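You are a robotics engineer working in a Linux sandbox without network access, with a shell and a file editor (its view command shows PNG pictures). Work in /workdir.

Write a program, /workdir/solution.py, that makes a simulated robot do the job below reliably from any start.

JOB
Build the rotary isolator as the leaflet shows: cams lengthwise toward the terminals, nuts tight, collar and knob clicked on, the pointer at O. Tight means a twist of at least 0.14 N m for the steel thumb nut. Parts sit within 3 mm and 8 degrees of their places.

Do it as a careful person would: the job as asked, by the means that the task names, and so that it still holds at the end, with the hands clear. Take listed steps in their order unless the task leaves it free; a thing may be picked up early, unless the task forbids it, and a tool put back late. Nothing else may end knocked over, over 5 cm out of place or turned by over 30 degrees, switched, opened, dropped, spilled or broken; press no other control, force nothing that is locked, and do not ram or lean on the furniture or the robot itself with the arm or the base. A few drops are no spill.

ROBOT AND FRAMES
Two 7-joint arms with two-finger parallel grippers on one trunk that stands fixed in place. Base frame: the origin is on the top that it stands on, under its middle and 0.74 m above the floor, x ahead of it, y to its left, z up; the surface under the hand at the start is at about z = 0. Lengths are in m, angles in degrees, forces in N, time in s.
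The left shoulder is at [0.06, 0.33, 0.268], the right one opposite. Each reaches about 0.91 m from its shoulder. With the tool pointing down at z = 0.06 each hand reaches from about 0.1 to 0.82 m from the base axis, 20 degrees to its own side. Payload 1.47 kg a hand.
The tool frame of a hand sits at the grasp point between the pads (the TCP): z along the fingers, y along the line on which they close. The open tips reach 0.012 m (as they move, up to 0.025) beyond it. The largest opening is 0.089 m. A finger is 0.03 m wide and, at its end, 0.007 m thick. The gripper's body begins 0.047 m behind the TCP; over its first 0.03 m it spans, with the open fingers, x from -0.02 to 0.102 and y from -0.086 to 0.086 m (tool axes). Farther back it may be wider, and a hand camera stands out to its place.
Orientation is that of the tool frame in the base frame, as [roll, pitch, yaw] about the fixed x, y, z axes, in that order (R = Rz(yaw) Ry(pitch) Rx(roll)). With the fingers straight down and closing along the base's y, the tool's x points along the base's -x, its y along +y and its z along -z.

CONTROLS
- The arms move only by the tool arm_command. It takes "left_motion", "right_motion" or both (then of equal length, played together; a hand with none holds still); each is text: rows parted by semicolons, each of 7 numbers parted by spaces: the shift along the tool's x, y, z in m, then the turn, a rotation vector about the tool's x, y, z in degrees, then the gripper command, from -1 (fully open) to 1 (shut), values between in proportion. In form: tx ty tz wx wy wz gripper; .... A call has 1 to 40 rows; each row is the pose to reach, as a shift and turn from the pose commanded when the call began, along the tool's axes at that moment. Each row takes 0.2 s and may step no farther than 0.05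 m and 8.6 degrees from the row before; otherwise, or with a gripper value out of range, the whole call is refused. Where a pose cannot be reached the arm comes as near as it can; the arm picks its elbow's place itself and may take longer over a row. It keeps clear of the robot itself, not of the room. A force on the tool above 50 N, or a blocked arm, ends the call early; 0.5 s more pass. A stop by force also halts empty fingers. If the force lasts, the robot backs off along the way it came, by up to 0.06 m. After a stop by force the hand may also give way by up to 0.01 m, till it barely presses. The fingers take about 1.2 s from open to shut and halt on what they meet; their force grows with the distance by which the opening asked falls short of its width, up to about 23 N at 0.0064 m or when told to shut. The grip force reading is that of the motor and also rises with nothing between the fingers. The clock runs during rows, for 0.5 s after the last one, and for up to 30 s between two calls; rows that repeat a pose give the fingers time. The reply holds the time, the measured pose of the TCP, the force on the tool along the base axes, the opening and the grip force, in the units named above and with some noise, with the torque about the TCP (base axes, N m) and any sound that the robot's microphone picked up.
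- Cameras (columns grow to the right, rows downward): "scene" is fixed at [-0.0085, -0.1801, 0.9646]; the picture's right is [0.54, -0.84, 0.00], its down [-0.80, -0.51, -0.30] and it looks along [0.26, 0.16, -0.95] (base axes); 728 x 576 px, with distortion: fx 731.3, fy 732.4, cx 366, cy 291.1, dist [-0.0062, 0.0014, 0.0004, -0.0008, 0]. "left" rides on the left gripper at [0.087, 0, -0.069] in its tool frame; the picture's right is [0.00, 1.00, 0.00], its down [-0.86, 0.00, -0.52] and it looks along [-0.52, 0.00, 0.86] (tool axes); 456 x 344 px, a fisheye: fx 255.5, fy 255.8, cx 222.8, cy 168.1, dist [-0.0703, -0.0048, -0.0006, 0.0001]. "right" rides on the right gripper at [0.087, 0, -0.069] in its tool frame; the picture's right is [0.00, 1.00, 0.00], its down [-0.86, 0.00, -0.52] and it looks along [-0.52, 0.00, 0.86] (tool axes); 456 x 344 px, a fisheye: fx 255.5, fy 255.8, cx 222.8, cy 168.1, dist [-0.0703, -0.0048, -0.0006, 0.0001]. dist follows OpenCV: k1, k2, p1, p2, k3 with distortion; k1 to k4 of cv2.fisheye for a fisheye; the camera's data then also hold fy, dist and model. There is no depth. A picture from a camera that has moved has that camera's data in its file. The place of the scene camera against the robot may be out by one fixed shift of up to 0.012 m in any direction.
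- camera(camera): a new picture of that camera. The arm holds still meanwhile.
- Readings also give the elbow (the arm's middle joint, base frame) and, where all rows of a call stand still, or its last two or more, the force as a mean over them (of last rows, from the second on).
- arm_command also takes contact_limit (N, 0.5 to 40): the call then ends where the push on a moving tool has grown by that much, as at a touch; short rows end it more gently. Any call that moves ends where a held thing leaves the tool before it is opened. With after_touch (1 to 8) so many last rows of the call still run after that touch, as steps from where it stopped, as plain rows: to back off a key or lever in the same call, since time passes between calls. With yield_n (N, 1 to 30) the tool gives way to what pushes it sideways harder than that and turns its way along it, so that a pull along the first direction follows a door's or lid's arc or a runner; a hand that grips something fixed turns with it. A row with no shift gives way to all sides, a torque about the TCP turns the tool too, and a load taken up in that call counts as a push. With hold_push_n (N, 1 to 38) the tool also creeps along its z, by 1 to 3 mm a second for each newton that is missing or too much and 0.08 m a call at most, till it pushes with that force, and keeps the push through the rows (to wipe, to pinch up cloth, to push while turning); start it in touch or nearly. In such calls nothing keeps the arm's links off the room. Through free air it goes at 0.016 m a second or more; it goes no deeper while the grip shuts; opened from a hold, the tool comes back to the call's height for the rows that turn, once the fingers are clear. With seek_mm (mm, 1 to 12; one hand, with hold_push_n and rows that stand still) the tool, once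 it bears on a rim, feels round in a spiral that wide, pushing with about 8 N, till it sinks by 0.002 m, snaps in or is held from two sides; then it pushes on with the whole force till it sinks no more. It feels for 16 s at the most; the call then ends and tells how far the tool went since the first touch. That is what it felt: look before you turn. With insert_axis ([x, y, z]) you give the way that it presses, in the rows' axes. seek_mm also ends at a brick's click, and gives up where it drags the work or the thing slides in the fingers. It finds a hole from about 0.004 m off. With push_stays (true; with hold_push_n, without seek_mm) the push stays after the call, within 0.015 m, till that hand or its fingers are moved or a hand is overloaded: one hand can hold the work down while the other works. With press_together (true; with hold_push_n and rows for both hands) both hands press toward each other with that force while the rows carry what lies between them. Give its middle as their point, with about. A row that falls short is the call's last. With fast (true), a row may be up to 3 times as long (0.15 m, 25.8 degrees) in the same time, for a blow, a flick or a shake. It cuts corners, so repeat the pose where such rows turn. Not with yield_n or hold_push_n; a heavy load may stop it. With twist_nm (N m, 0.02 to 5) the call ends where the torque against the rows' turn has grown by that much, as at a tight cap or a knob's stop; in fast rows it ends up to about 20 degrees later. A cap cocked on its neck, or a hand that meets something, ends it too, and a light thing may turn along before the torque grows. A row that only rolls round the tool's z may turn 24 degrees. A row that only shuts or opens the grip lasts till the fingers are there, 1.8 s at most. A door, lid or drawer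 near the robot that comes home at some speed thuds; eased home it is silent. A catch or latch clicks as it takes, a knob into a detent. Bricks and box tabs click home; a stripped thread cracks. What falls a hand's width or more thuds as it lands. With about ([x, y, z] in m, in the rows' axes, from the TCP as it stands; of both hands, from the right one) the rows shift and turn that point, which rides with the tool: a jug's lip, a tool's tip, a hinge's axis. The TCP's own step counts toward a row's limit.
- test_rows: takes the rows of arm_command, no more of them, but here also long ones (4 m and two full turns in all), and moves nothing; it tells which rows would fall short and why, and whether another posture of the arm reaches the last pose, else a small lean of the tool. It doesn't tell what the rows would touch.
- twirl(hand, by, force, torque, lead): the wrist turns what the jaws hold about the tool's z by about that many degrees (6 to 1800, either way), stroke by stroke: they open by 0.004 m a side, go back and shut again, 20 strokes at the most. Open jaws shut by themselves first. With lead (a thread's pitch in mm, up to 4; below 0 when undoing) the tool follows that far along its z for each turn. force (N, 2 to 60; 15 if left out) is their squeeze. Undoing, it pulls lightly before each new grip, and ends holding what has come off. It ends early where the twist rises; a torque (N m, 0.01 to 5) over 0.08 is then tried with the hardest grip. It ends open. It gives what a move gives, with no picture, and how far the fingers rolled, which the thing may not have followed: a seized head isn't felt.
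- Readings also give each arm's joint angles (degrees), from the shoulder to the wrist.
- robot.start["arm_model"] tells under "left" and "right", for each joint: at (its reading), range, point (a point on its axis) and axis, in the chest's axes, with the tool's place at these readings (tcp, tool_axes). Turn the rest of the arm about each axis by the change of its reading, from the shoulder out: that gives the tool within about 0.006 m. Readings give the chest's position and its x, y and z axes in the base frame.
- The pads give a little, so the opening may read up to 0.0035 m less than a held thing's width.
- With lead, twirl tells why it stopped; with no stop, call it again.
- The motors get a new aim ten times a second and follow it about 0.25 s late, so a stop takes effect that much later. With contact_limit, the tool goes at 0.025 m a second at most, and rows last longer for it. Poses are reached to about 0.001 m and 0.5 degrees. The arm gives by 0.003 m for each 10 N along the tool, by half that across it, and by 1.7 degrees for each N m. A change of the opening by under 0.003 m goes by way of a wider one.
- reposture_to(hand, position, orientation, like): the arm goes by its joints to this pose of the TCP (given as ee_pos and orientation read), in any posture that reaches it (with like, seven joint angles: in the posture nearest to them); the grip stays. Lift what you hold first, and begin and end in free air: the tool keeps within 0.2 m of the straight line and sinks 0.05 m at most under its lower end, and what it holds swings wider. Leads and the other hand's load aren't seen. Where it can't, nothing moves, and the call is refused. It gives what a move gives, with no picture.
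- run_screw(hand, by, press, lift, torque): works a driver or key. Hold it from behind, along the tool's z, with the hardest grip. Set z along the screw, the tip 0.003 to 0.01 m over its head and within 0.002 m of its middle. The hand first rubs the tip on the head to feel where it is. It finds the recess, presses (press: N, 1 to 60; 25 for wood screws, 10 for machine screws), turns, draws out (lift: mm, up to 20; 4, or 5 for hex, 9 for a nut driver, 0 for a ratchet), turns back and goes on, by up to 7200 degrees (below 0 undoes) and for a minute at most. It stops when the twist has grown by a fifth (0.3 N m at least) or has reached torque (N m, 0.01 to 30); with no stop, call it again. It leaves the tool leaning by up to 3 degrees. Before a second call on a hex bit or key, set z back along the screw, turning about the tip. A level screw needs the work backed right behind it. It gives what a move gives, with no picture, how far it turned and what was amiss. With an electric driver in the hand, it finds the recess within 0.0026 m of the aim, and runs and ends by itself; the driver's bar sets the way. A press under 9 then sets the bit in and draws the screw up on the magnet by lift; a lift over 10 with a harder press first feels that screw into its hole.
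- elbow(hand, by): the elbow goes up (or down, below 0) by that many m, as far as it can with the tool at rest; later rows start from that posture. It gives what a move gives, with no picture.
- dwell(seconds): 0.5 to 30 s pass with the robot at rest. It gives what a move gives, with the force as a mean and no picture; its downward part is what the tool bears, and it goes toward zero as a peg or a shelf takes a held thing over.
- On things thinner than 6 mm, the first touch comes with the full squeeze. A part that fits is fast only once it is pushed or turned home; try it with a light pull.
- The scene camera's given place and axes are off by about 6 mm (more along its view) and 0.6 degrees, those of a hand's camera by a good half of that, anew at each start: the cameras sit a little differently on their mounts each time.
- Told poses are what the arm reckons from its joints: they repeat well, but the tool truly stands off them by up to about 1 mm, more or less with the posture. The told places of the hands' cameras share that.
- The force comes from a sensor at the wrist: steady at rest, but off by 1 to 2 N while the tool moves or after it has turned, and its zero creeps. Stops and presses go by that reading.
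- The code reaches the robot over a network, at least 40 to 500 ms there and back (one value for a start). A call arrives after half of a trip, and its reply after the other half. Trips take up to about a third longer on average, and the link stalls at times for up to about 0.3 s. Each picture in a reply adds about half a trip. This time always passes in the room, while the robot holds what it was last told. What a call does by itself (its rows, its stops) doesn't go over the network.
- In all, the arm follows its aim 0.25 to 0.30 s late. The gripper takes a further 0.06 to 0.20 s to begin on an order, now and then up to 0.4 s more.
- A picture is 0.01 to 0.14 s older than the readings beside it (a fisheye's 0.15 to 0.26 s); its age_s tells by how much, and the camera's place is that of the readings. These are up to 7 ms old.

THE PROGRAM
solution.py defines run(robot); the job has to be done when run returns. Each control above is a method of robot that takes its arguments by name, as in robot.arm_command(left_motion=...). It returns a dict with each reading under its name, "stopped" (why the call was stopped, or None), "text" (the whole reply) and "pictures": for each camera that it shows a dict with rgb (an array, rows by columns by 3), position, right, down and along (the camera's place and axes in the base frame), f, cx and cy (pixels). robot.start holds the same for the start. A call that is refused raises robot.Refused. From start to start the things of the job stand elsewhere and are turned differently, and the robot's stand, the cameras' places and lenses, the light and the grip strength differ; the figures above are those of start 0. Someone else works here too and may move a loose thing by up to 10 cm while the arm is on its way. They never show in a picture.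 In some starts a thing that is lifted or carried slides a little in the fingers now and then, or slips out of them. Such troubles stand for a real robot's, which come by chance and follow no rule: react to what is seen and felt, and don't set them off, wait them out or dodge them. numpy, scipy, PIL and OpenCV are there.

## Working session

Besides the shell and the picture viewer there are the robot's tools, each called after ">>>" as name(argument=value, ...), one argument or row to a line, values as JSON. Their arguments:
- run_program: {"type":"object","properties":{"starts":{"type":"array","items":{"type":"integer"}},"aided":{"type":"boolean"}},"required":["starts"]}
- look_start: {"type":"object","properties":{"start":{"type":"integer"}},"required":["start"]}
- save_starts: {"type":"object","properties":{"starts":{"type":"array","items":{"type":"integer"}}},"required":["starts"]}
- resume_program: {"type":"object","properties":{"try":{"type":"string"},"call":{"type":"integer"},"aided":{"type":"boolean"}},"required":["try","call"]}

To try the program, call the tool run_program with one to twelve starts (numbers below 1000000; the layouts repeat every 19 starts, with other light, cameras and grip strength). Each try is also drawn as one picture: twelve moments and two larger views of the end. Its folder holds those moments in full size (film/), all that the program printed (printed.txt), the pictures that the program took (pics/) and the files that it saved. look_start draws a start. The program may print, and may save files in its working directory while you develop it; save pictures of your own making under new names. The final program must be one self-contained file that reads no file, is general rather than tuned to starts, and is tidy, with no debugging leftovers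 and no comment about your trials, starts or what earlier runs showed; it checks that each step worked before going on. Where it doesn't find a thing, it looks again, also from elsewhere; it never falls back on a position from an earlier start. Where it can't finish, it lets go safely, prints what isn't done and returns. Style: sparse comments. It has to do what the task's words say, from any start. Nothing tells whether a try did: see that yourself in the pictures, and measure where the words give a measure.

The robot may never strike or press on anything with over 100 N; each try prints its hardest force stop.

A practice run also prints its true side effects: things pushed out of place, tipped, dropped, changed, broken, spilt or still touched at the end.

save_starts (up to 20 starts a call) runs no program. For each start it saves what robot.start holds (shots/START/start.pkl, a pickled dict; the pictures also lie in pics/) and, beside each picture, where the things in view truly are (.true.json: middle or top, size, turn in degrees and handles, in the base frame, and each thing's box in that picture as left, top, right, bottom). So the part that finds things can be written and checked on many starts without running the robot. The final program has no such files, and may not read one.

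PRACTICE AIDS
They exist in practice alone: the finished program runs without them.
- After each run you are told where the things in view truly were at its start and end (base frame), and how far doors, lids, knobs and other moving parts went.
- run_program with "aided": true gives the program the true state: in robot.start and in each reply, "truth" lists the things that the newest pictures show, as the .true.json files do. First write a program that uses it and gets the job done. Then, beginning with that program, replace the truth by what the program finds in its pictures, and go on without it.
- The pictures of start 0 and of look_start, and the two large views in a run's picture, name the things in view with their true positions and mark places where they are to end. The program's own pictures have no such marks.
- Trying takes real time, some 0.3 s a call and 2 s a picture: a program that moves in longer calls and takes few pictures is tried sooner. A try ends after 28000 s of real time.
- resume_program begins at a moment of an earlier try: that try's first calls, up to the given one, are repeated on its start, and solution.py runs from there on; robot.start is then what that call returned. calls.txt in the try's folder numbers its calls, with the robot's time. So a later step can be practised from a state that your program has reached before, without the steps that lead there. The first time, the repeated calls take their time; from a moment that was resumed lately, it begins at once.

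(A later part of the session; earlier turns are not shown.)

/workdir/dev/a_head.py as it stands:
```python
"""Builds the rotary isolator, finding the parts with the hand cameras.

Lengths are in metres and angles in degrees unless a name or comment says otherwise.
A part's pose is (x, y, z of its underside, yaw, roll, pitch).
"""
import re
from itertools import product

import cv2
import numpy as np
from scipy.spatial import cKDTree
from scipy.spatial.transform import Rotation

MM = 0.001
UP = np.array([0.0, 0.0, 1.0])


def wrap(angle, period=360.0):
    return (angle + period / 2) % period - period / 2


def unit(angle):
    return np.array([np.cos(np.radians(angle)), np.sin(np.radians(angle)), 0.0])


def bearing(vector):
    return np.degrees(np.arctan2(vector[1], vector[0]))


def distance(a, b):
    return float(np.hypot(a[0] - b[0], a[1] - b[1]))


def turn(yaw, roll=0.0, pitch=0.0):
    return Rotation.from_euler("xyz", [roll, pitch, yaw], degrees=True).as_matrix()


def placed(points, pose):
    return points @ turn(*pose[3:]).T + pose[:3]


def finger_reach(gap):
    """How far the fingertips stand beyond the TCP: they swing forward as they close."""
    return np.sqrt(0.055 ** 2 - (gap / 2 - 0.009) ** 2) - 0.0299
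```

```bash
cd /workdir/dev; cat z_debug.py mk.sh mkresume.py util.py; ls ../runs
```

```text
# ======== development instrumentation
import pickle as _pk, traceback as _tb, sys as _sys, time as _time
np.set_printoptions(suppress=True, precision=1, linewidth=200)
LOG, SNAPS, OUT = [], [], []
ST = dict(n=0, t=0.0, truth=None, job=None, tag='', n0=0)
_print = print
def P(*a): OUT.append(' '.join(map(str, ('[%d %.0f]' % (ST['n'] + ST['n0'], ST['t']), *a))))
def print(*a): P('PRINT', *a); _print(*a)
class Spy:
    def __init__(self, robot): self._r = robot; self.start = robot.start; self.Refused = robot.Refused
    def __getattr__(self, name):
        def f(**k):
            try: r = getattr(self._r, name)(**k)
            except self._r.Refused as e:
                P('REFUSED', name, str(e)[:200]); raise
            finally: ST['n'] += 1
            ST['t'] = r.get('time_s', ST['t'])
            if r.get('truth'): ST['truth'] = r['truth']
            if name != 'test_rows':
                extra = [l for l in r['text'].split('\n') if l.strip() and not any(l.startswith(p) for p in ('time_s', 'left_', 'right_', 'chest', 'stopped')) and 'joints allow' not in l]
                opts = {a: round(float(b), 3) for a, b in k.items() if a in ('contact_limit', 'by', 'torque')}
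                if name != 'camera' and (extra or r.get('stopped') or name == 'twirl'):
                    h = k.get('hand') or ('left' if 'left_motion' in k else 'right')
                    hold = ST['job'].hold if ST['job'] else None
                    if 'left the tool' in (r.get('stopped') or ''): ST['drop'] = ST['n']
                    P(name[:5], opts, 'at', np.array(r[h + '_ee_pos']) * 1000, ('part z %.1f' % (1000 * (r[h + '_ee_pos'][2] - hold.offset[2] - hold.slide)) if hold else ''), 'F', r[h + '_ft_force'], 'gap', r[h + '_finger_gap'], '|', (r.get('stopped') or '-').replace('the force on the tool changed by as much as was asked', 'TOUCH').replace('the commanded pose now lies on the row\'s line, as far along as the tool got', 'line').replace('the twist at the wrist rose to the torque asked for', 'TORQUE'), '|', ' / '.join(extra)[:300])
            return r
        return f
_look0 = Arm.look
def _look(self):
    v = _look0(self)
    j = ST['job']; h = j.hold
    LOG.append(dict(tag=_sys._getframe(1).f_code.co_name, step=len(STEPS) - len(j.wanted), arm=self.name, pic=v.lens, at=self.at, axes=self.axes, gap=self.gap, mount=self.mount.copy(), truth=ST['truth'], t=ST['t'], n=ST['n'] + ST['n0'],
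                    hold=h.pose() if h else None, v=2, base=j.base.get(self)))
    if ST['n'] - ST.get('drop', -99) < 8: P('AFTER DROP', _true(j.wanted[0], np.r_[self.at[:2], 0]))
    return v
Arm.look = _look
def _true(name, pose):
    T = [t for t in ST['truth'] or [] if name.split()[0] in t['name'] and name.split()[-1] in t['name']]
    if not T: return ''
    t = min(T, key=lambda t: np.linalg.norm(np.subtract(t['centre'], pose[:3])))
    return 'truth %s z%s yaw %s tilt %s' % (np.array(t['centre'][:2]) * 1000, t.get('foot_top_z'), t.get('yaw'), t.get('tilt'))
def _wrap(cls, name, after=None, before=None):
    f = getattr(cls, name)
    def g(self, *a, **k):
        if before: before(self, *a, **k)
        r = f(self, *a, **k)
        if after: after(self, r, *a, **k)
        return r
    setattr(cls, name, g)
def _pp(p): return '%s %s' % (np.array(p[:3]) * 1000, np.array(p[3:]).round(1))
def _shape_name(shape): return next(n for n, v in globals().items() if v is shape)
def _snap(s, *a):
    b = s.bench
    SNAPS.append(_pk.dumps(dict(n=ST['n'] + ST['n0'], wanted=list(s.wanted), base={a.name: p for a, p in s.base.items()},
        arms={a.name: {k: v for k, v in vars(a).items() if k != 'robot' and k != 'reply'} for a in s.arms}, replies={a.name: {k: v for k, v in a.reply.items() if k not in ('pictures', 'truth')} for a in s.arms},
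        loose=[(t.kind.name, t.pose, t.quality) for t in b.loose], fixed=[(_shape_name(sh), p) for sh, p in b.fixed],
        last={k.name: p for k, p in b.last_place.items()}, bare=np.packbits(b.bare))))
    P('======== step', len(STEPS) - len(s.wanted), a[0])
_wrap(Job, 'fit_part', None, _snap)
_wrap(Job, 'calibrate', lambda s, r, arm, rough: P('base', arm.name, _pp(r), 'mount', arm.mount * 1000))
_wrap(Job, 'survey', lambda s, r: P('loose', '; '.join('%s %.0f,%.0f,%.0f q%.2f' % (t.kind.name, *(t.pose[:2] * 1000), t.pose[3], t.quality) for t in s.bench.loose)))
_wrap(Job, 'plan', lambda s, g, t, ref: P('plan', t.kind.name, g.arm.name, g.grip, 'lean', g.lean, _pp(g.station(t.pose)), 'room %.0f' % (1000 * room(g.station(t.pose), g.opening, s.bench.obstacles(but=t))), 'FETCH' * g.fetch))
_wrap(Job, 'grab', lambda s, g, t, gr: g or P('GRAB FAILED', t.kind.name, 'z %.0f' % (1000 * gr.arm.at[2]), _pp(t.pose), _true(t.kind.name, t.pose)))
_wrap(Job, 'take', lambda s, r, g, t, p: P('take', t.kind.name, _pp(p), 'gap', g.arm.gap, 'offset', s.hold.offset * 1000, _true(t.kind.name, p)))
_wrap(Job, 'view_from', None, lambda s, arm, l: len(s.base) > 1 and P('SEARCH', arm.name, l))
_wrap(Job, 'release', None, lambda s, arm, *a: s.hold and P('release', s.hold.kind.name, _pp(s.hold.pose()), 'F', arm.force))
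_wrap(Hold, 'watch', lambda s, r, *a: P('watch', r, 'slide %.1f' % (1000 * s.slide), 'z %.1f' % (1000 * s.pose()[2]), _true(s.kind.name, s.pose())))
_wrap(Halted, '__init__', None, lambda s, *a: P('HALTED', a))
_fit = fit
def fit(shape, views, pose, *a, **k):
    r = _fit(shape, views, pose, *a, **k)
    who = _sys._getframe(1).f_code.co_name
    if who in ('is_seated', 'calibrate', 'confirm', 'memorise') or who == 'watch' and a[0][0]:
        j = ST['job']
        P('fit', who, 'd', _pp(r[0] - pose), 'score %.2f' % r[1], ('expected ' + _pp(pose) + _true(j.wanted[0], pose)) if who != 'calibrate' else '')
    return r
_init = Job.__init__
def _job_init(self, robot): ST['job'] = self; self.hold = None; _init(self, robot)
Job.__init__ = _job_init
_run = run
def run(robot):
    t0 = _time.time()
    try: _run(Spy(robot))
    except Exception: print(_tb.format_exc())
    finally:
        P('end; real %.0f s, %d pictures' % (_time.time() - t0, len(LOG)))
        _pk.dump(LOG, open('log.pkl', 'wb')); _pk.dump(SNAPS, open('snaps.pkl', 'wb')); open('out.txt', 'w').write('\n'.join(OUT) + '\n')
#!/bin/bash
cd /workdir/dev
cat a_head.py b_shapes.py c_view.py d_parts.py d_find.py e_arm.py f_job.py > ../solution.py
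[ "$1" = final ] || cat z_debug.py $1 >> ../solution.py
python3 -c "exec(open('../solution.py').read())" && wc -l ../solution.py
"""usage: mkresume.py RUN STEP [extra.py] -> solution.py that resumes RUN at STEP; prints the call number"""
import sys, pickle, base64, zlib, subprocess
run, step = sys.argv[1], int(sys.argv[2])
raw = [s for s in pickle.load(open(f'/workdir/runs/{run}/snaps.pkl', 'rb')) if 13 - len(pickle.loads(s)['wanted']) == step][0]
open('/workdir/dev/_resume.py', 'w').write('''
import base64 as _b, zlib as _z
_S = _pk.loads(_z.decompress(_b.b64decode(%r)))
ST['n0'] = _S['n']
def _ai(self, robot, name): vars(self).update(_S['arms'][name]); self.robot = robot; self.reply = _S['replies'][name]
Arm.__init__ = _ai
def _survey(s):
    b = s.bench; s.wanted = _S['wanted']; s.base = {a: _S['base'][a.name] for a in s.arms}
    b.loose = [Thing(KINDS[k], p, q) for k, p, q in _S['loose']]; b.fixed = [(globals()[n], p) for n, p in _S['fixed']]
    b.last_place = {KINDS[k]: p for k, p in _S['last'].items()}; b.bare = np.unpackbits(_S['bare'])[:b.bare.size].reshape(b.bare.shape) > 0
Job.survey = _survey
''' % base64.b64encode(zlib.compress(raw)) + (open(sys.argv[3]).read() if len(sys.argv) > 3 else ''))
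subprocess.run(['/workdir/dev/mk.sh', '_resume.py']); print('call', pickle.loads(raw)['n'])
import pickle, numpy as np, cv2, os
D=os.path.dirname(os.path.abspath(__file__))
def src(*names): return ''.join(open(f'{D}/{n}.py').read() for n in names)
def overlay(g, view, shape, pose, others=(), z=5, half=None, flip=True):
    P=g['placed'](shape.points,np.array(pose,float)); uv=view.project(P); seen=view.visible(shape,np.array(pose,float),shape.points,others)
    c=(uv.min(0)+uv.max(0))/2; half=half or int((uv.max(0)-uv.min(0)).max()/2+8)
    S=400; z=S/(2*half)
    M=np.array([[z,0,S/2-z*c[0]],[0,z,S/2-z*c[1]]])
    if flip: M=np.array([[-z,0,S/2+z*c[0]],[0,-z,S/2+z*c[1]]])
    im=cv2.warpAffine(np.ascontiguousarray(view.lens['rgb'][...,::-1]),M,(S,S),flags=cv2.INTER_CUBIC)
    for p in uv[seen]: cv2.circle(im,tuple(np.int32(16*(M@[*p,1]))),14,(255,255,0),-1,cv2.LINE_AA,4)
    return im
def sheet(ims,n=5,name='a',S=400):
    ims=[cv2.resize(i,(S,S),interpolation=cv2.INTER_AREA) for i in ims]
    while len(ims)%n: ims.append(np.zeros_like(ims[0]))
    cv2.imwrite(f'{D}/../v/{name}.png',np.vstack([np.hstack(ims[i:i+n]) for i in range(0,len(ims),n)]))
def load(run): return pickle.load(open(f'{D}/../runs/{run}/log.pkl','rb'))
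def mkview(g,l,mount=None):
    m=l['mount'] if mount is None else mount
    if not l.get('v'):
        R=g['Rotation']; c=g['camera_on_tool'](l['pic'],l['at'],l['axes']); A=R.from_rotvec(c[3:])
        m=np.r_[c[:3]+A.apply(m[:3]),(A*R.from_rotvec(m[3:])).as_rotvec()]
    return g['View'](l['pic'],l['at'],l['axes'],l['gap'],m)
def raw(l): return np.ascontiguousarray(l['pic']['rgb'][::-1,::-1,::-1])
002_start0
003_start0
004_start0
005_start0
006_start0
007_start0
008_start0
009_start19
009_start20
009_start21
009_start22
009_start23
009_start24
010_start5
011_start5
012_start19
013_start14
013_start8
014_start8
015_start14
015_start8
016_start14
017_start14
018_start1
018_start2
018_start3
018_start4
018_start6
018_start7
```

```bash
cd /workdir/dev; ./mk.sh
```

```text
1224 ../solution.py
```

>>> run_program(
  starts=[0,5,9,10,11,12,13,15],
  aided=true,
)

```text
start 0: the program ran to its end; ended at 892 s after 335 calls; force stops 0; side effects: none; picture: runs/019_start0/film.png
truly, at the start (base frame, m): square spindle middle [0.415, -0.095, 0.046], turned -90.0 degrees; brown contact wafer middle [0.369, 0.249, 0.007], turned -178.0 degrees; white cam middle [0.191, -0.058, 0.007], turned -138.0 degrees; black contact wafer middle [0.297, 0.155, 0.007], turned 25.0 degrees; white cam middle [0.29, -0.19, 0.007], turned 110.0 degrees; grey contact wafer middle [0.421, 0.067, 0.007], turned -77.0 degrees; white cam middle [0.293, -0.262, 0.007], turned 85.0 degrees; top plate middle [0.089, 0.215, 0.004], turned 91.0 degrees; brass bush middle [0.202, 0.083, 0.008], turned -123.0 degrees; steel thumb nut middle [0.301, -0.089, 0.007], turned -51.0 degrees; steel thumb nut middle [0.242, -0.085, 0.007], turned 40.0 degrees; orange collar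 middle [0.389, -0.184, 0.011], turned -107.0 degrees; red pointer knob middle [0.365, -0.298, 0.016], turned -79.0 degrees; leaflet middle [0.58, -0.022, 0.133], turned -92.0 degrees; detent hub middle [0.325, 0.02, 0.012], turned to 0.0 degrees (shut 0.0, open 90.0); red lead middle [0.342, -0.38, 0.003]
truly, at the end (base frame, m): square spindle middle [0.325, 0.02, 0.05], turned -87.0 degrees; brown contact wafer middle [0.325, 0.02, 0.027], turned 90.0 degrees; black contact wafer middle [0.325, 0.02, 0.041], turned -91.0 degrees; grey contact wafer middle [0.325, 0.02, 0.055], turned -91.0 degrees; top plate middle [0.325, 0.02, 0.066], turned 89.0 degrees; brass bush middle [0.325, 0.02, 0.07], turned 82.0 degrees; steel thumb nut middle [0.325, 0.058, 0.077], turned 112.0 degrees; steel thumb nut middle [0.325, -0.018, 0.077], turned 21.0 degrees; orange collar middle [0.325, 0.02, 0.081], turned -90.0 degrees; red pointer knob middle [0.325, 0.02, 0.097], turned -90.0 degrees; red plug middle [0.223, -0.404, 0.006], turned -90.0 degrees; yellow plug middle [0.223, -0.454, 0.006], turned -90.0 degrees; red plug middle [0.223, -0.356, 0.006], turned -90.0 degrees; red lead middle [0.342, -0.38, 0.003]; yellow plug middle [0.223, -0.502, 0.006], turned -90.0 degrees; yellow lead middle [0.342, -0.478, 0.003]
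truly, parts that move: detent hub turns from 0 (shut) to 90 (open) degrees: 0 at the start, 0 to 0 on the way, 0 at the end
The isolator is built.

start 5: the program ran to its end; ended at 884 s after 407 calls; force stops 0; side effects: none; picture: runs/019_start5/film.png
truly, at the start (base frame, m): square spindle middle [0.415, -0.195, 0.046], turned -90.0 degrees; brown contact wafer middle [0.414, 0.11, 0.007], turned 122.0 degrees; white cam middle [0.184, -0.28, 0.007], turned -145.0 degrees; black contact wafer middle [0.152, 0.183, 0.007], turned 72.0 degrees; white cam middle [0.158, -0.204, 0.007], turned 43.0 degrees; grey contact wafer middle [0.427, -0.025, 0.007], turned -172.0 degrees; white cam middle [0.181, -0.342, 0.007], turned 118.0 degrees; top plate middle [0.232, 0.047, 0.004], turned -161.0 degrees; brass bush middle [0.277, 0.119, 0.008], turned -32.0 degrees; steel thumb nut middle [0.294, -0.262, 0.007], turned -135.0 degrees; steel thumb nut middle [0.363, -0.268, 0.007], turned -17.0 degrees; orange collar middle [0.452, -0.273, 0.011], turned 30.0 degrees; red pointer knob middle [0.5, -0.417, 0.016], turned 145.0 degrees; red lead middle [0.342, -0.48, 0.003]; yellow lead middle [0.342, -0.578, 0.003]; red plug middle [0.223, -0.504, 0.006], turned -90.0 degrees
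truly, at the end (base frame, m): square spindle middle [0.325, -0.08, 0.05], turned -90.0 degrees; brown contact wafer middle [0.325, -0.079, 0.027], turned 90.0 degrees; black contact wafer middle [0.325, -0.08, 0.041], turned 90.0 degrees; grey contact wafer middle [0.325, -0.079, 0.055], turned -90.0 degrees; top plate middle [0.325, -0.08, 0.066], turned 90.0 degrees; brass bush middle [0.325, -0.08, 0.07], turned -146.0 degrees; steel thumb nut middle [0.325, -0.118, 0.077], turned -88.0 degrees; steel thumb nut middle [0.325, -0.042, 0.077], turned 38.0 degrees; orange collar middle [0.325, -0.08, 0.081], turned -90.0 degrees; red pointer knob middle [0.325, -0.08, 0.097], turned -90.0 degrees; red plug middle [0.223, -0.456, 0.006], turned -90.0 degrees; red plug middle [0.223, -0.504, 0.006], turned -90.0 degrees; red lead middle [0.342, -0.48, 0.003]; yellow plug middle [0.223, -0.554, 0.006], turned -90.0 degrees; yellow lead middle [0.342, -0.578, 0.003]; yellow plug middle [0.223, -0.602, 0.006], turned -90.0 degrees
truly, parts that move: detent hub turns from 0 (shut) to 90 (open) degrees: 0 at the start, 0 to 0 on the way, 0 at the end
The isolator is built.

start 9: the program ran to its end; ended at 1262 s after 421 calls; force stops 0; side effects: none; picture: runs/019_start9/film.png
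truly, at the start (base frame, m): square spindle middle [0.365, -0.045, 0.046], turned -90.0 degrees; brown contact wafer middle [0.418, 0.265, 0.007], turned -35.0 degrees; white cam middle [0.193, -0.05, 0.007], turned 65.0 degrees; black contact wafer middle [0.073, 0.199, 0.007], turned -58.0 degrees; white cam middle [0.102, -0.041, 0.007], turned 34.0 degrees; grey contact wafer middle [0.255, 0.263, 0.007], turned -55.0 degrees; white cam middle [0.102, -0.171, 0.007], turned 132.0 degrees; top plate middle [0.136, 0.065, 0.004], turned 86.0 degrees; brass bush middle [0.35, 0.059, 0.008], turned 167.0 degrees; steel thumb nut middle [0.281, -0.066, 0.007], turned -56.0 degrees; steel thumb nut middle [0.228, -0.227, 0.007], turned -49.0 degrees; orange collar middle [0.363, -0.158, 0.011], turned -112.0 degrees; red pointer knob middle [0.375, -0.263, 0.016], turned -3.0 degrees; leaflet middle [0.536, -0.014, 0.133], turned -88.0 degrees; detent hub middle [0.275, 0.07, 0.012], turned to 0.0 degrees (shut 0.0, open 90.0); red lead middle [0.292, -0.33, 0.003]
truly, at the end (base frame, m): square spindle middle [0.275, 0.07, 0.05], turned -91.0 degrees; brown contact wafer middle [0.275, 0.07, 0.027], turned 90.0 degrees; black contact wafer middle [0.275, 0.07, 0.041], turned -90.0 degrees; grey contact wafer middle [0.275, 0.071, 0.055], turned -90.0 degrees; top plate middle [0.275, 0.07, 0.066], turned 90.0 degrees; brass bush middle [0.275, 0.07, 0.07], turned 70.0 degrees; steel thumb nut middle [0.275, 0.108, 0.077], turned -30.0 degrees; orange collar middle [0.275, 0.07, 0.081], turned -89.0 degrees; yellow lead middle [0.292, -0.428, 0.003]; yellow plug middle [0.173, -0.404, 0.006], turned -90.0 degrees; red lead middle [0.292, -0.33, 0.003]; yellow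 plug middle [0.173, -0.452, 0.006], turned -90.0 degrees; red plug middle [0.173, -0.354, 0.006], turned -90.0 degrees; red plug middle [0.173, -0.306, 0.006], turned -90.0 degrees; wiring chart middle [0.509, -0.64, 0.133], turned -90.0 degrees
truly, parts that move: detent hub turns from 0 (shut) to 90 (open) degrees: 0 at the start, 0 to 0 on the way, 0 at the end
Trying again: the collar slipped out of the fingers.
The isolator is built.

start 10: the program ran to its end; ended at 882 s after 356 calls; force stops 0; side effects: none; picture: runs/019_start10/film.png
truly, at the start (base frame, m): square spindle middle [0.415, -0.145, 0.046], turned -90.0 degrees; brown contact wafer middle [0.403, 0.213, 0.007], turned -69.0 degrees; white cam middle [0.241, -0.173, 0.007], turned 25.0 degrees; black contact wafer middle [0.213, 0.092, 0.007], turned -139.0 degrees; white cam middle [0.147, -0.174, 0.007], turned -4.0 degrees; grey contact wafer middle [0.277, 0.226, 0.007], turned 167.0 degrees; white cam middle [0.242, -0.262, 0.007], turned -144.0 degrees; top plate middle [0.187, -0.039, 0.004], turned 59.0 degrees; brass bush middle [0.427, 0.038, 0.008], turned 170.0 degrees; steel thumb nut middle [0.348, -0.172, 0.007], turned 148.0 degrees; steel thumb nut middle [0.226, -0.356, 0.007], turned -50.0 degrees; orange collar middle [0.416, -0.219, 0.011], turned 22.0 degrees; red pointer knob middle [0.453, -0.316, 0.016], turned 160.0 degrees; leaflet middle [0.601, -0.023, 0.133], turned -83.0 degrees; red lead middle [0.342, -0.43, 0.003]; detent hub middle [0.325, -0.03, 0.012], turned to 0.0 degrees (shut 0.0, open 90.0)
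truly, at the end (base frame, m): square spindle middle [0.325, -0.03, 0.05], turned -90.0 degrees; brown contact wafer middle [0.325, -0.03, 0.027], turned -90.0 degrees; black contact wafer middle [0.325, -0.03, 0.041], turned -90.0 degrees; grey contact wafer middle [0.325, -0.03, 0.055], turned 90.0 degrees; top plate middle [0.325, -0.03, 0.066], turned 90.0 degrees; brass bush middle [0.325, -0.03, 0.07], turned 109.0 degrees; steel thumb nut middle [0.325, 0.008, 0.077], turned -156.0 degrees; orange collar middle [0.325, -0.03, 0.081], turned -90.0 degrees; red pointer knob middle [0.325, -0.03, 0.097], turned -90.0 degrees; red plug middle [0.223, -0.406, 0.006], turned -90.0 degrees; red plug middle [0.223, -0.454, 0.006], turned -90.0 degrees; red lead middle [0.342, -0.43, 0.003]; yellow plug middle [0.223, -0.504, 0.006], turned -90.0 degrees; yellow lead middle [0.342, -0.528, 0.003]; yellow plug middle [0.223, -0.552, 0.006], turned -90.0 degrees
truly, parts that move: detent hub turns from 0 (shut) to 90 (open) degrees: 0 at the start, 0 to 0 on the way, 0 at the end
The isolator is built.

start 11: the program ran to its end; ended at 889 s after 346 calls; force stops 0; side effects: none; picture: runs/019_start11/film.png
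truly, at the start (base frame, m): square spindle middle [0.415, 0.005, 0.046], turned -90.0 degrees; brown contact wafer middle [0.422, 0.106, 0.007], turned 82.0 degrees; white cam middle [0.28, -0.016, 0.007], turned 124.0 degrees; black contact wafer middle [0.121, 0.215, 0.007], turned -73.0 degrees; white cam middle [0.143, -0.017, 0.007], turned 92.0 degrees; grey contact wafer middle [0.189, 0.071, 0.007], turned -57.0 degrees; white cam middle [0.153, -0.202, 0.007], turned -178.0 degrees; top plate middle [0.329, 0.295, 0.004], turned -103.0 degrees; brass bush middle [0.2, -0.013, 0.008], turned -127.0 degrees; steel thumb nut middle [0.423, -0.097, 0.007], turned -46.0 degrees; steel thumb nut middle [0.312, -0.198, 0.007], turned -156.0 degrees; orange collar middle [0.342, -0.013, 0.011], turned -91.0 degrees; red pointer knob middle [0.516, -0.166, 0.016], turned 146.0 degrees; leaflet middle [0.587, 0.11, 0.133], turned -94.0 degrees; detent hub middle [0.325, 0.12, 0.012], turned to 0.0 degrees (shut 0.0, open 90.0); red lead middle [0.342, -0.28, 0.003]
truly, at the end (base frame, m): square spindle middle [0.325, 0.12, 0.05], turned -90.0 degrees; brown contact wafer middle [0.325, 0.12, 0.027], turned 90.0 degrees; black contact wafer middle [0.325, 0.12, 0.041], turned -90.0 degrees; grey contact wafer middle [0.325, 0.12, 0.055], turned -90.0 degrees; top plate middle [0.325, 0.12, 0.066], turned 90.0 degrees; brass bush middle [0.325, 0.12, 0.07], turned -156.0 degrees; steel thumb nut middle [0.325, 0.158, 0.077], turned -49.0 degrees; steel thumb nut middle [0.325, 0.082, 0.077], turned -117.0 degrees; orange collar middle [0.325, 0.12, 0.081], turned -90.0 degrees; red pointer knob middle [0.325, 0.12, 0.097], turned -90.0 degrees; yellow plug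 middle [0.223, -0.402, 0.006], turned -90.0 degrees; yellow plug middle [0.223, -0.354, 0.006], turned -90.0 degrees; yellow lead middle [0.342, -0.378, 0.003]; red plug middle [0.223, -0.304, 0.006], turned -90.0 degrees; red lead middle [0.342, -0.28, 0.003]; red plug middle [0.223, -0.256, 0.006], turned -90.0 degrees
truly, parts that move: detent hub turns from 0 (shut) to 90 (open) degrees: 0 at the start, 0 to 0 on the way, 0 at the end
The isolator is built.

start 12: the program ran to its end; ended at 604 s after 279 calls; force stops 0; side effects: none; picture: runs/019_start12/film.png
truly, at the start (base frame, m): square spindle middle [0.415, -0.095, 0.046], turned -90.0 degrees; brown contact wafer middle [0.197, 0.057, 0.007], turned 153.0 degrees; white cam middle [0.132, -0.041, 0.007], turned -128.0 degrees; black contact wafer middle [0.172, 0.237, 0.007], turned -71.0 degrees; white cam middle [0.217, -0.129, 0.007], turned 18.0 degrees; grey contact wafer middle [0.426, 0.247, 0.007], turned 86.0 degrees; white cam middle [0.249, -0.267, 0.007], turned 40.0 degrees; top plate middle [0.447, 0.031, 0.004], turned -64.0 degrees; brass bush middle [0.48, -0.274, 0.008], turned -176.0 degrees; steel thumb nut middle [0.294, -0.21, 0.007], turned -5.0 degrees; steel thumb nut middle [0.323, -0.307, 0.007], turned 143.0 degrees; orange collar middle [0.425, -0.179, 0.011], turned -61.0 degrees; red pointer knob middle [0.417, -0.295, 0.016], turned 102.0 degrees; detent hub middle [0.325, 0.02, 0.012], turned to 0.0 degrees (shut 0.0, open 90.0); leaflet middle [0.615, -0.007, 0.133], turned -89.0 degrees; red lead middle [0.342, -0.38, 0.003]
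truly, at the end (base frame, m): square spindle middle [0.325, 0.02, 0.05], turned -87.0 degrees; brown contact wafer middle [0.325, 0.02, 0.027], turned 90.0 degrees; black contact wafer middle [0.325, 0.019, 0.041], turned -90.0 degrees; white cam middle [0.325, 0.02, 0.055], turned -87.0 degrees; grey contact wafer middle [0.325, 0.02, 0.055], turned 90.0 degrees; top plate middle [0.325, 0.02, 0.066], turned -90.0 degrees; brass bush middle [0.325, 0.02, 0.07], turned -17.0 degrees; steel thumb nut middle [0.294, -0.21, 0.007], turned -5.0 degrees; steel thumb nut middle [0.325, -0.018, 0.077], turned -64.0 degrees; orange collar middle [0.425, -0.179, 0.011], turned -61.0 degrees; red pointer knob middle [0.417, -0.295, 0.016], turned 102.0 degrees; red plug middle [0.223, -0.404, 0.006], turned -90.0 degrees; yellow plug middle [0.223, -0.454, 0.006], turned -90.0 degrees; red plug middle [0.223, -0.356, 0.006], turned -90.0 degrees; red lead middle [0.342, -0.38, 0.003]; yellow plug middle [0.223, -0.502, 0.006], turned -90.0 degrees
truly, parts that move: detent hub turns from 0 (shut) to 90 (open) degrees: 0 at the start, 0 to 0 on the way, 0 at the end
Stopped: a nut did not come tight. Not done: nut, nut, collar, knob.
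While clearing the hands: the right hand was stopped on its way.

start 13: the program ran to its end; ended at 879 s after 357 calls; force stops 0; side effects: none; picture: runs/019_start13/film.png
truly, at the start (base frame, m): square spindle middle [0.365, -0.045, 0.046], turned -90.0 degrees; brown contact wafer middle [0.444, 0.351, 0.007], turned 168.0 degrees; white cam middle [0.149, -0.084, 0.007], turned 19.0 degrees; black contact wafer middle [0.026, 0.217, 0.007], turned -47.0 degrees; white cam middle [0.132, -0.018, 0.007], turned -174.0 degrees; grey contact wafer middle [0.275, 0.286, 0.007], turned -82.0 degrees; white cam middle [0.215, -0.235, 0.007], turned -134.0 degrees; top plate middle [0.401, 0.047, 0.004], turned 81.0 degrees; brass bush middle [0.143, 0.095, 0.008], turned -95.0 degrees; steel thumb nut middle [0.25, -0.075, 0.007], turned -135.0 degrees; steel thumb nut middle [0.271, -0.162, 0.007], turned 19.0 degrees; orange collar middle [0.374, -0.16, 0.011], turned -72.0 degrees; red pointer knob middle [0.425, -0.306, 0.016], turned -170.0 degrees; leaflet middle [0.557, 0.029, 0.133], turned -87.0 degrees; red lead middle [0.292, -0.33, 0.003]; detent hub middle [0.275, 0.07, 0.012], turned to 0.0 degrees (shut 0.0, open 90.0)
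truly, at the end (base frame, m): square spindle middle [0.275, 0.07, 0.05], turned -90.0 degrees; brown contact wafer middle [0.275, 0.07, 0.027], turned 90.0 degrees; black contact wafer middle [0.275, 0.071, 0.041], turned 90.0 degrees; grey contact wafer middle [0.275, 0.071, 0.055], turned -90.0 degrees; top plate middle [0.275, 0.07, 0.066], turned 90.0 degrees; brass bush middle [0.275, 0.071, 0.07], turned 110.0 degrees; steel thumb nut middle [0.275, 0.108, 0.077], turned -92.0 degrees; steel thumb nut middle [0.275, 0.032, 0.077], turned 43.0 degrees; orange collar middle [0.275, 0.07, 0.081], turned -90.0 degrees; red pointer knob middle [0.275, 0.07, 0.097], turned -90.0 degrees; yellow lead middle [0.292, -0.428, 0.003]; yellow plug middle [0.173, -0.404, 0.006], turned -90.0 degrees; red lead middle [0.292, -0.33, 0.003]; yellow plug middle [0.173, -0.452, 0.006], turned -90.0 degrees; red plug middle [0.173, -0.354, 0.006], turned -90.0 degrees; red plug middle [0.173, -0.306, 0.006], turned -90.0 degrees
truly, parts that move: detent hub turns from 0 (shut) to 90 (open) degrees: 0 at the start, 0 to 0 on the way, 0 at the end
The isolator is built.

start 15: the program ran to its end; ended at 1037 s after 435 calls; force stops 0; side effects: none; picture: runs/019_start15/film.png
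truly, at the start (base frame, m): square spindle middle [0.315, -0.145, 0.046], turned -90.0 degrees; brown contact wafer middle [0.398, 0.232, 0.007], turned 90.0 degrees; white cam middle [0.157, 0.001, 0.007], turned -118.0 degrees; black contact wafer middle [0.092, 0.133, 0.007], turned 36.0 degrees; white cam middle [0.093, -0.066, 0.007], turned 92.0 degrees; grey contact wafer middle [0.238, 0.121, 0.007], turned 111.0 degrees; white cam middle [0.117, -0.159, 0.007], turned 159.0 degrees; top plate middle [0.328, 0.076, 0.004], turned -90.0 degrees; brass bush middle [0.372, -0.087, 0.008], turned -95.0 degrees; steel thumb nut middle [0.2, -0.121, 0.007], turned 10.0 degrees; steel thumb nut middle [0.179, -0.225, 0.007], turned 17.0 degrees; orange collar middle [0.35, -0.214, 0.011], turned -93.0 degrees; red pointer knob middle [0.273, -0.352, 0.016], turned 118.0 degrees; leaflet middle [0.515, -0.128, 0.133], turned -87.0 degrees; red lead middle [0.242, -0.43, 0.003]; yellow lead middle [0.242, -0.528, 0.003]
truly, at the end (base frame, m): square spindle middle [0.225, -0.03, 0.05], turned -90.0 degrees; brown contact wafer middle [0.225, -0.03, 0.027], turned 90.0 degrees; black contact wafer middle [0.225, -0.03, 0.041], turned -90.0 degrees; grey contact wafer middle [0.225, -0.03, 0.055], turned 90.0 degrees; white cam middle [0.225, -0.03, 0.055], turned 90.0 degrees; top plate middle [0.225, -0.029, 0.066], turned -90.0 degrees; brass bush middle [0.225, -0.03, 0.07], turned -157.0 degrees; steel thumb nut middle [0.225, -0.068, 0.077], turned 105.0 degrees; steel thumb nut middle [0.225, 0.008, 0.077], turned 2.0 degrees; orange collar middle [0.225, -0.029, 0.081], turned -90.0 degrees; red lead middle [0.242, -0.43, 0.003]; yellow lead middle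 [0.242, -0.528, 0.003]; red plug middle [0.123, -0.406, 0.006], turned -90.0 degrees; red plug middle [0.123, -0.454, 0.006], turned -90.0 degrees; yellow plug middle [0.123, -0.504, 0.006], turned -90.0 degrees; yellow plug middle [0.123, -0.552, 0.006], turned -90.0 degrees
truly, parts that move: detent hub turns from 0 (shut) to 90 (open) degrees: 0 at the start, 0 to 0 on the way, 0 at the end
The isolator is built.
```

```bash
cd /workdir/runs; for s in 0 5 9 10 11 12 13 15; do echo "=== $s"; grep -E "PRINT|FAILED|HALTED|REFUSED|FETCH|SEARCH|AFTER DROP|end;|watch (True|False) slide [^0]|watch False" 019_start$s/out.txt | cut -c1-220; done
```

```text
=== 0
[197 350] plan top plate left (-10, 0, 0, 54) lean 18 [ 89.5 197.5  27.6] [270.5  18. ] room 21 FETCH
[333 886] PRINT The isolator is built.
[335 892] end; real 1372 s, 86 pictures
=== 5
[80 117] plan cam right (0, 0, 0, 27) lean 12 [ 160.4 -200.    29.5] [41.3 12. ] room 29 FETCH
[135 199] plan cam right (0, 0, 0, 27) lean 18 [ 189.4 -276.4   30.3] [34.7 18. ] room 16 FETCH
[173 249] plan black wafer left (0, -31, 90, 54) lean 6 [183.9 171.7  27. ] [342.3   6. ] room 46 FETCH
[211 302] plan cam right (0, 0, 50, 23) lean 18 [ 188.9 -343.4   30.5] [348.8  18. ] room 52 FETCH
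[229 325] GRAB FAILED cam z 146 [ 305.1 -340.2   -0. ] [127.5  -0.   -0. ] truth [ 303. -340.] z[0.0, 0.014] yaw 100.0 tilt 0
[405 879] PRINT The isolator is built.
[407 884] end; real 1411 s, 99 pictures
=== 9
[94 177] plan cam right (0, 0, 130, 23) lean 6 [ 102.  -167.9   29.9] [442.1   6. ] room 15 FETCH
[112 205] GRAB FAILED cam z 144 [ 215.2 -129.4   -0. ] [102.2  -0.   -0. ] truth [ 217. -127.] z[0.0, 0.014] yaw 133.0 tilt 0
[125 222] watch True slide 1.7 z 113.8 truth [275.  70.] z[0.114, 0.128] yaw 91.0 tilt 0
[146 269] watch True slide 6.5 z 111.0 truth [276.  68.] z[0.111, 0.126] yaw 91.0 tilt 1
[174 321] plan black wafer left (-10, 0, 0, 54) lean 12 [ 79.8 185.   26.7] [301.2  12. ] room 41 FETCH
[210 384] plan cam right (0, 0, 130, 23) lean 12 [109.  -43.2  29.6] [346.7  12. ] room 19 FETCH
[215 391] GRAB FAILED cam z 49 [103.9 -42.    0. ] [36.7  0.   0. ] truth [187. -82.] z[0.0, 0.014] yaw 31.0 tilt 0
[216 394] SEARCH right (0.13, 0.1, 0.2, -30, 5)
[232 417] watch True slide 1.5 z 113.1 truth [274.  70.] z[0.113, 0.127] yaw -90.0 tilt 0
[362 1164] HALTED ('the right hand was stopped on its way',)
[365 1167] AFTER DROP truth [ 364. -162.] z[0.0, 0.021] yaw -163.0 tilt 0
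[365 1167] PRINT Trying again: the collar slipped out of the fingers.
[366 1167] plan collar right (0, 0, 90, 52) lean 0 [ 363.6 -161.    25.4] [468.   0.] room 22 FETCH
[368 1171] AFTER DROP truth [ 364. -162.] z[0.0, 0.021] yaw -163.0 tilt 0
[413 1245] watch True slide 1.3 z 110.2 truth [275.  70.] z[0.11, 0.141] yaw -89.0 tilt 0
[419 1254] PRINT The isolator is built.
[421 1262] end; real 1881 s, 105 pictures
=== 10
[79 129] plan cam right (0, 0, 50, 23) lean 6 [ 147.8 -172.    29.9] [45.6  6. ] room 46 FETCH
[84 136] GRAB FAILED cam z 49 [ 146.  -173.9    0. ] [-4.4  0.   0. ] truth [ 206. -218.] z[0.0, 0.014] yaw 0.0 tilt 0
[253 420] plan nut right (0, 0, 0, 22) lean 6 [ 227.5 -355.5   29.9] [0. 6.] room 15 FETCH
[354 877] PRINT The isolator is built.
[356 882] end; real 1412 s, 90 pictures
=== 11
[77 132] plan cam right (0, 0, 50, 23) lean 12 [ 154.8 -197.3   29.6] [50.9 12. ] room 40 FETCH
[82 139] GRAB FAILED cam z 49 [ 151.5 -201.4    0. ] [0.9 0.  0. ] truth [ 174. -136.] z[0.0, 0.014] yaw -170.0 tilt 0
[145 251] plan black wafer left (-10, 0, 0, 54) lean 12 [125.1 200.5  26.7] [287.2  12. ] room 35 FETCH
[335 866] watch True slide 11.1 z 100.2 truth [326. 121.] z[0.112, 0.143] yaw -90.0 tilt 0
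[344 882] PRINT The isolator is built.
[346 889] end; real 1377 s, 88 pictures
=== 12
[139 217] plan black wafer left (-10, 0, 0, 54) lean 12 [176.3 221.9  26.7] [289.4  12. ] room 37 FETCH
[188 286] watch True slide 1.6 z 113.0 truth [325.  20.] z[0.113, 0.127] yaw -90.0 tilt 0
[276 595] PRINT Stopped: a nut did not come tight. Not done: nut, nut, collar, knob.
[277 596] HALTED ('the right hand was stopped on its way',)
[277 596] PRINT While clearing the hands: the right hand was stopped on its way.
[279 604] end; real 1061 s, 70 pictures
=== 13
[93 162] plan cam right (0, 0, 0, 27) lean 0 [131.8 -18.2  29.9] [5.5 0. ] room 18 FETCH
[98 168] GRAB FAILED cam z 48 [131.8 -18.2   0. ] [5.5 0.  0. ] truth [149. -84.] z[0.0, 0.014] yaw 19.0 tilt 0
[161 274] plan black wafer left (0, 31, 90, 54) lean 12 [  0.4 192.5  26.7] [223.  12.] room 23 FETCH
[355 872] PRINT The isolator is built.
[357 879] end; real 1501 s, 93 pictures
=== 15
[91 172] plan cam right (0, 0, 50, 23) lean 6 [ 97.1 -67.7  29.9] [319.8   6. ] room 14 FETCH
[145 261] plan cam left (0, 0, 0, 27) lean 0 [157.1   1.4  29.9] [239.3   0. ] room 3 FETCH
[184 324] GRAB FAILED black wafer z 48 [ 91.9 132.7   0. ] [36.1  0.   0. ] truth [104.  41.] z[0.0, 0.014] yaw 42.0 tilt 0
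[185 326] SEARCH left (0.13, 0.1, 0.2, -30, 5)
[189 330] plan black wafer left (10, 0, 0, 54) lean 6 [113.8  49.3  27. ] [42.  6.] room 15 FETCH
[230 399] plan cam right (0, 0, 90, 18.5) lean 6 [ 117.4 -156.4   30. ] [428.8   6. ] room 20 FETCH
[270 465] GRAB FAILED grey wafer z 145 [239.6 121.7   0. ] [110.5   0.    0. ] truth [238. 121.] z[0.0, 0.014] yaw 111.0 tilt 0
[355 763] plan nut right (0, 0, 0, 22) lean 12 [ 182.5 -221.1   29.6] [45. 12.] room 26 FETCH
[433 1031] PRINT The isolator is built.
[435 1037] end; real 1617 s, 109 pictures
```

```bash
cd /workdir/runs; sed -n '/step 9/,$p' 019_start12/out.txt | cut -c1-330
```

```text
[255 377] ======== step 9 nut
[256 377] plan nut right (0, 0, 0, 22) lean 0 [ 325.5 -308.7   30.1] [0. 0.] room 33 
[265 387] fit memorise d [-0.5 -0.3  0.4] [ 0.   0.1 -0.2] score 0.76 expected [ 323.5 -307.5    0. ] [-0.1  0.   0. ]truth [ 323. -307.] z[0.0, 0.014] yaw 143.0 tilt 0
[265 387] take nut [ 323.5 -307.5   -0. ] [-0.1  0.   0. ] gap 0.022 offset [-0.1  0.  30.1] truth [ 323. -307.] z[0.0, 0.014] yaw 143.0 tilt 0
[268 392] fit watch d [-0.  -0.  -0.1] [ 0.   1.2 -1.3] score 0.64 expected [324.7 -18.4 114.8] [90.4 -0.1 -0.1]truth [324. -18.] z[0.115, 0.129] yaw -126.0 tilt 0
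[268 392] watch True slide 0.0 z 114.6 truth [324. -18.] z[0.115, 0.129] yaw -126.0 tilt 0
[270 396] arm_c {'contact_limit': 4.0} at [325.5 -18.1 107.1] part z 77.0 F [-1.6, 1.0, -0.2] gap 0.022 | stopped in row 5 (right hand): TOUCH; line | 
[271 459] twirl {'by': 1800.0, 'torque': 0.16} at [325.5 -16.8 105.9]  F [-0.2, 0.0, -0.2] gap 0.0335 | - | fingers rolled: 1090.0 / strokes: 7
[272 518] twirl {'by': 1268.0, 'torque': 0.16} at [324.8 -18.  103.1]  F [-0.4, 0.0, -0.6] gap 0.0328 | - | fingers rolled: 900.0 / strokes: 6
[273 556] twirl {'by': 368.0, 'torque': 0.16} at [324.8 -18.7 102. ]  F [-0.3, 0.6, -0.3] gap 0.0328 | - | fingers rolled: 368.0 / strokes: 4
[274 575] twirl {'by': 180.0, 'torque': 0.16} at [324.8 -18.4 102.8]  F [-0.2, 0.2, -0.3] gap 0.0328 | - | fingers rolled: 180.0 / strokes: 3
[275 593] twirl {'by': 180.0, 'torque': 0.16} at [324.5 -18.9 106.1]  F [-0.4, -0.1, -0.2] gap 0.0328 | - | fingers rolled: 180.0 / strokes: 3
[276 595] twirl {'by': 180.0, 'torque': 0.145} at [324.7 -19.  108.6]  F [-0.1, 0.9, 0.6] gap 0.0 | the jaws are shut, and hold nothing | fingers rolled: 0.0 / strokes: 0
[276 595] PRINT Stopped: a nut did not come tight. Not done: nut, nut, collar, knob.
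[277 596] arm_c {} at [324.5 -18.4 112.1]  F [0.4, 0.3, 0.0] gap 0.0 | stopped in row 2 (right hand): the held thing left the tool; the commanded pose is now the measured one | 
[277 596] HALTED ('the right hand was stopped on its way',)
[277 596] PRINT While clearing the hands: the right hand was stopped on its way.
[279 604] end; real 1061 s, 70 pictures
```

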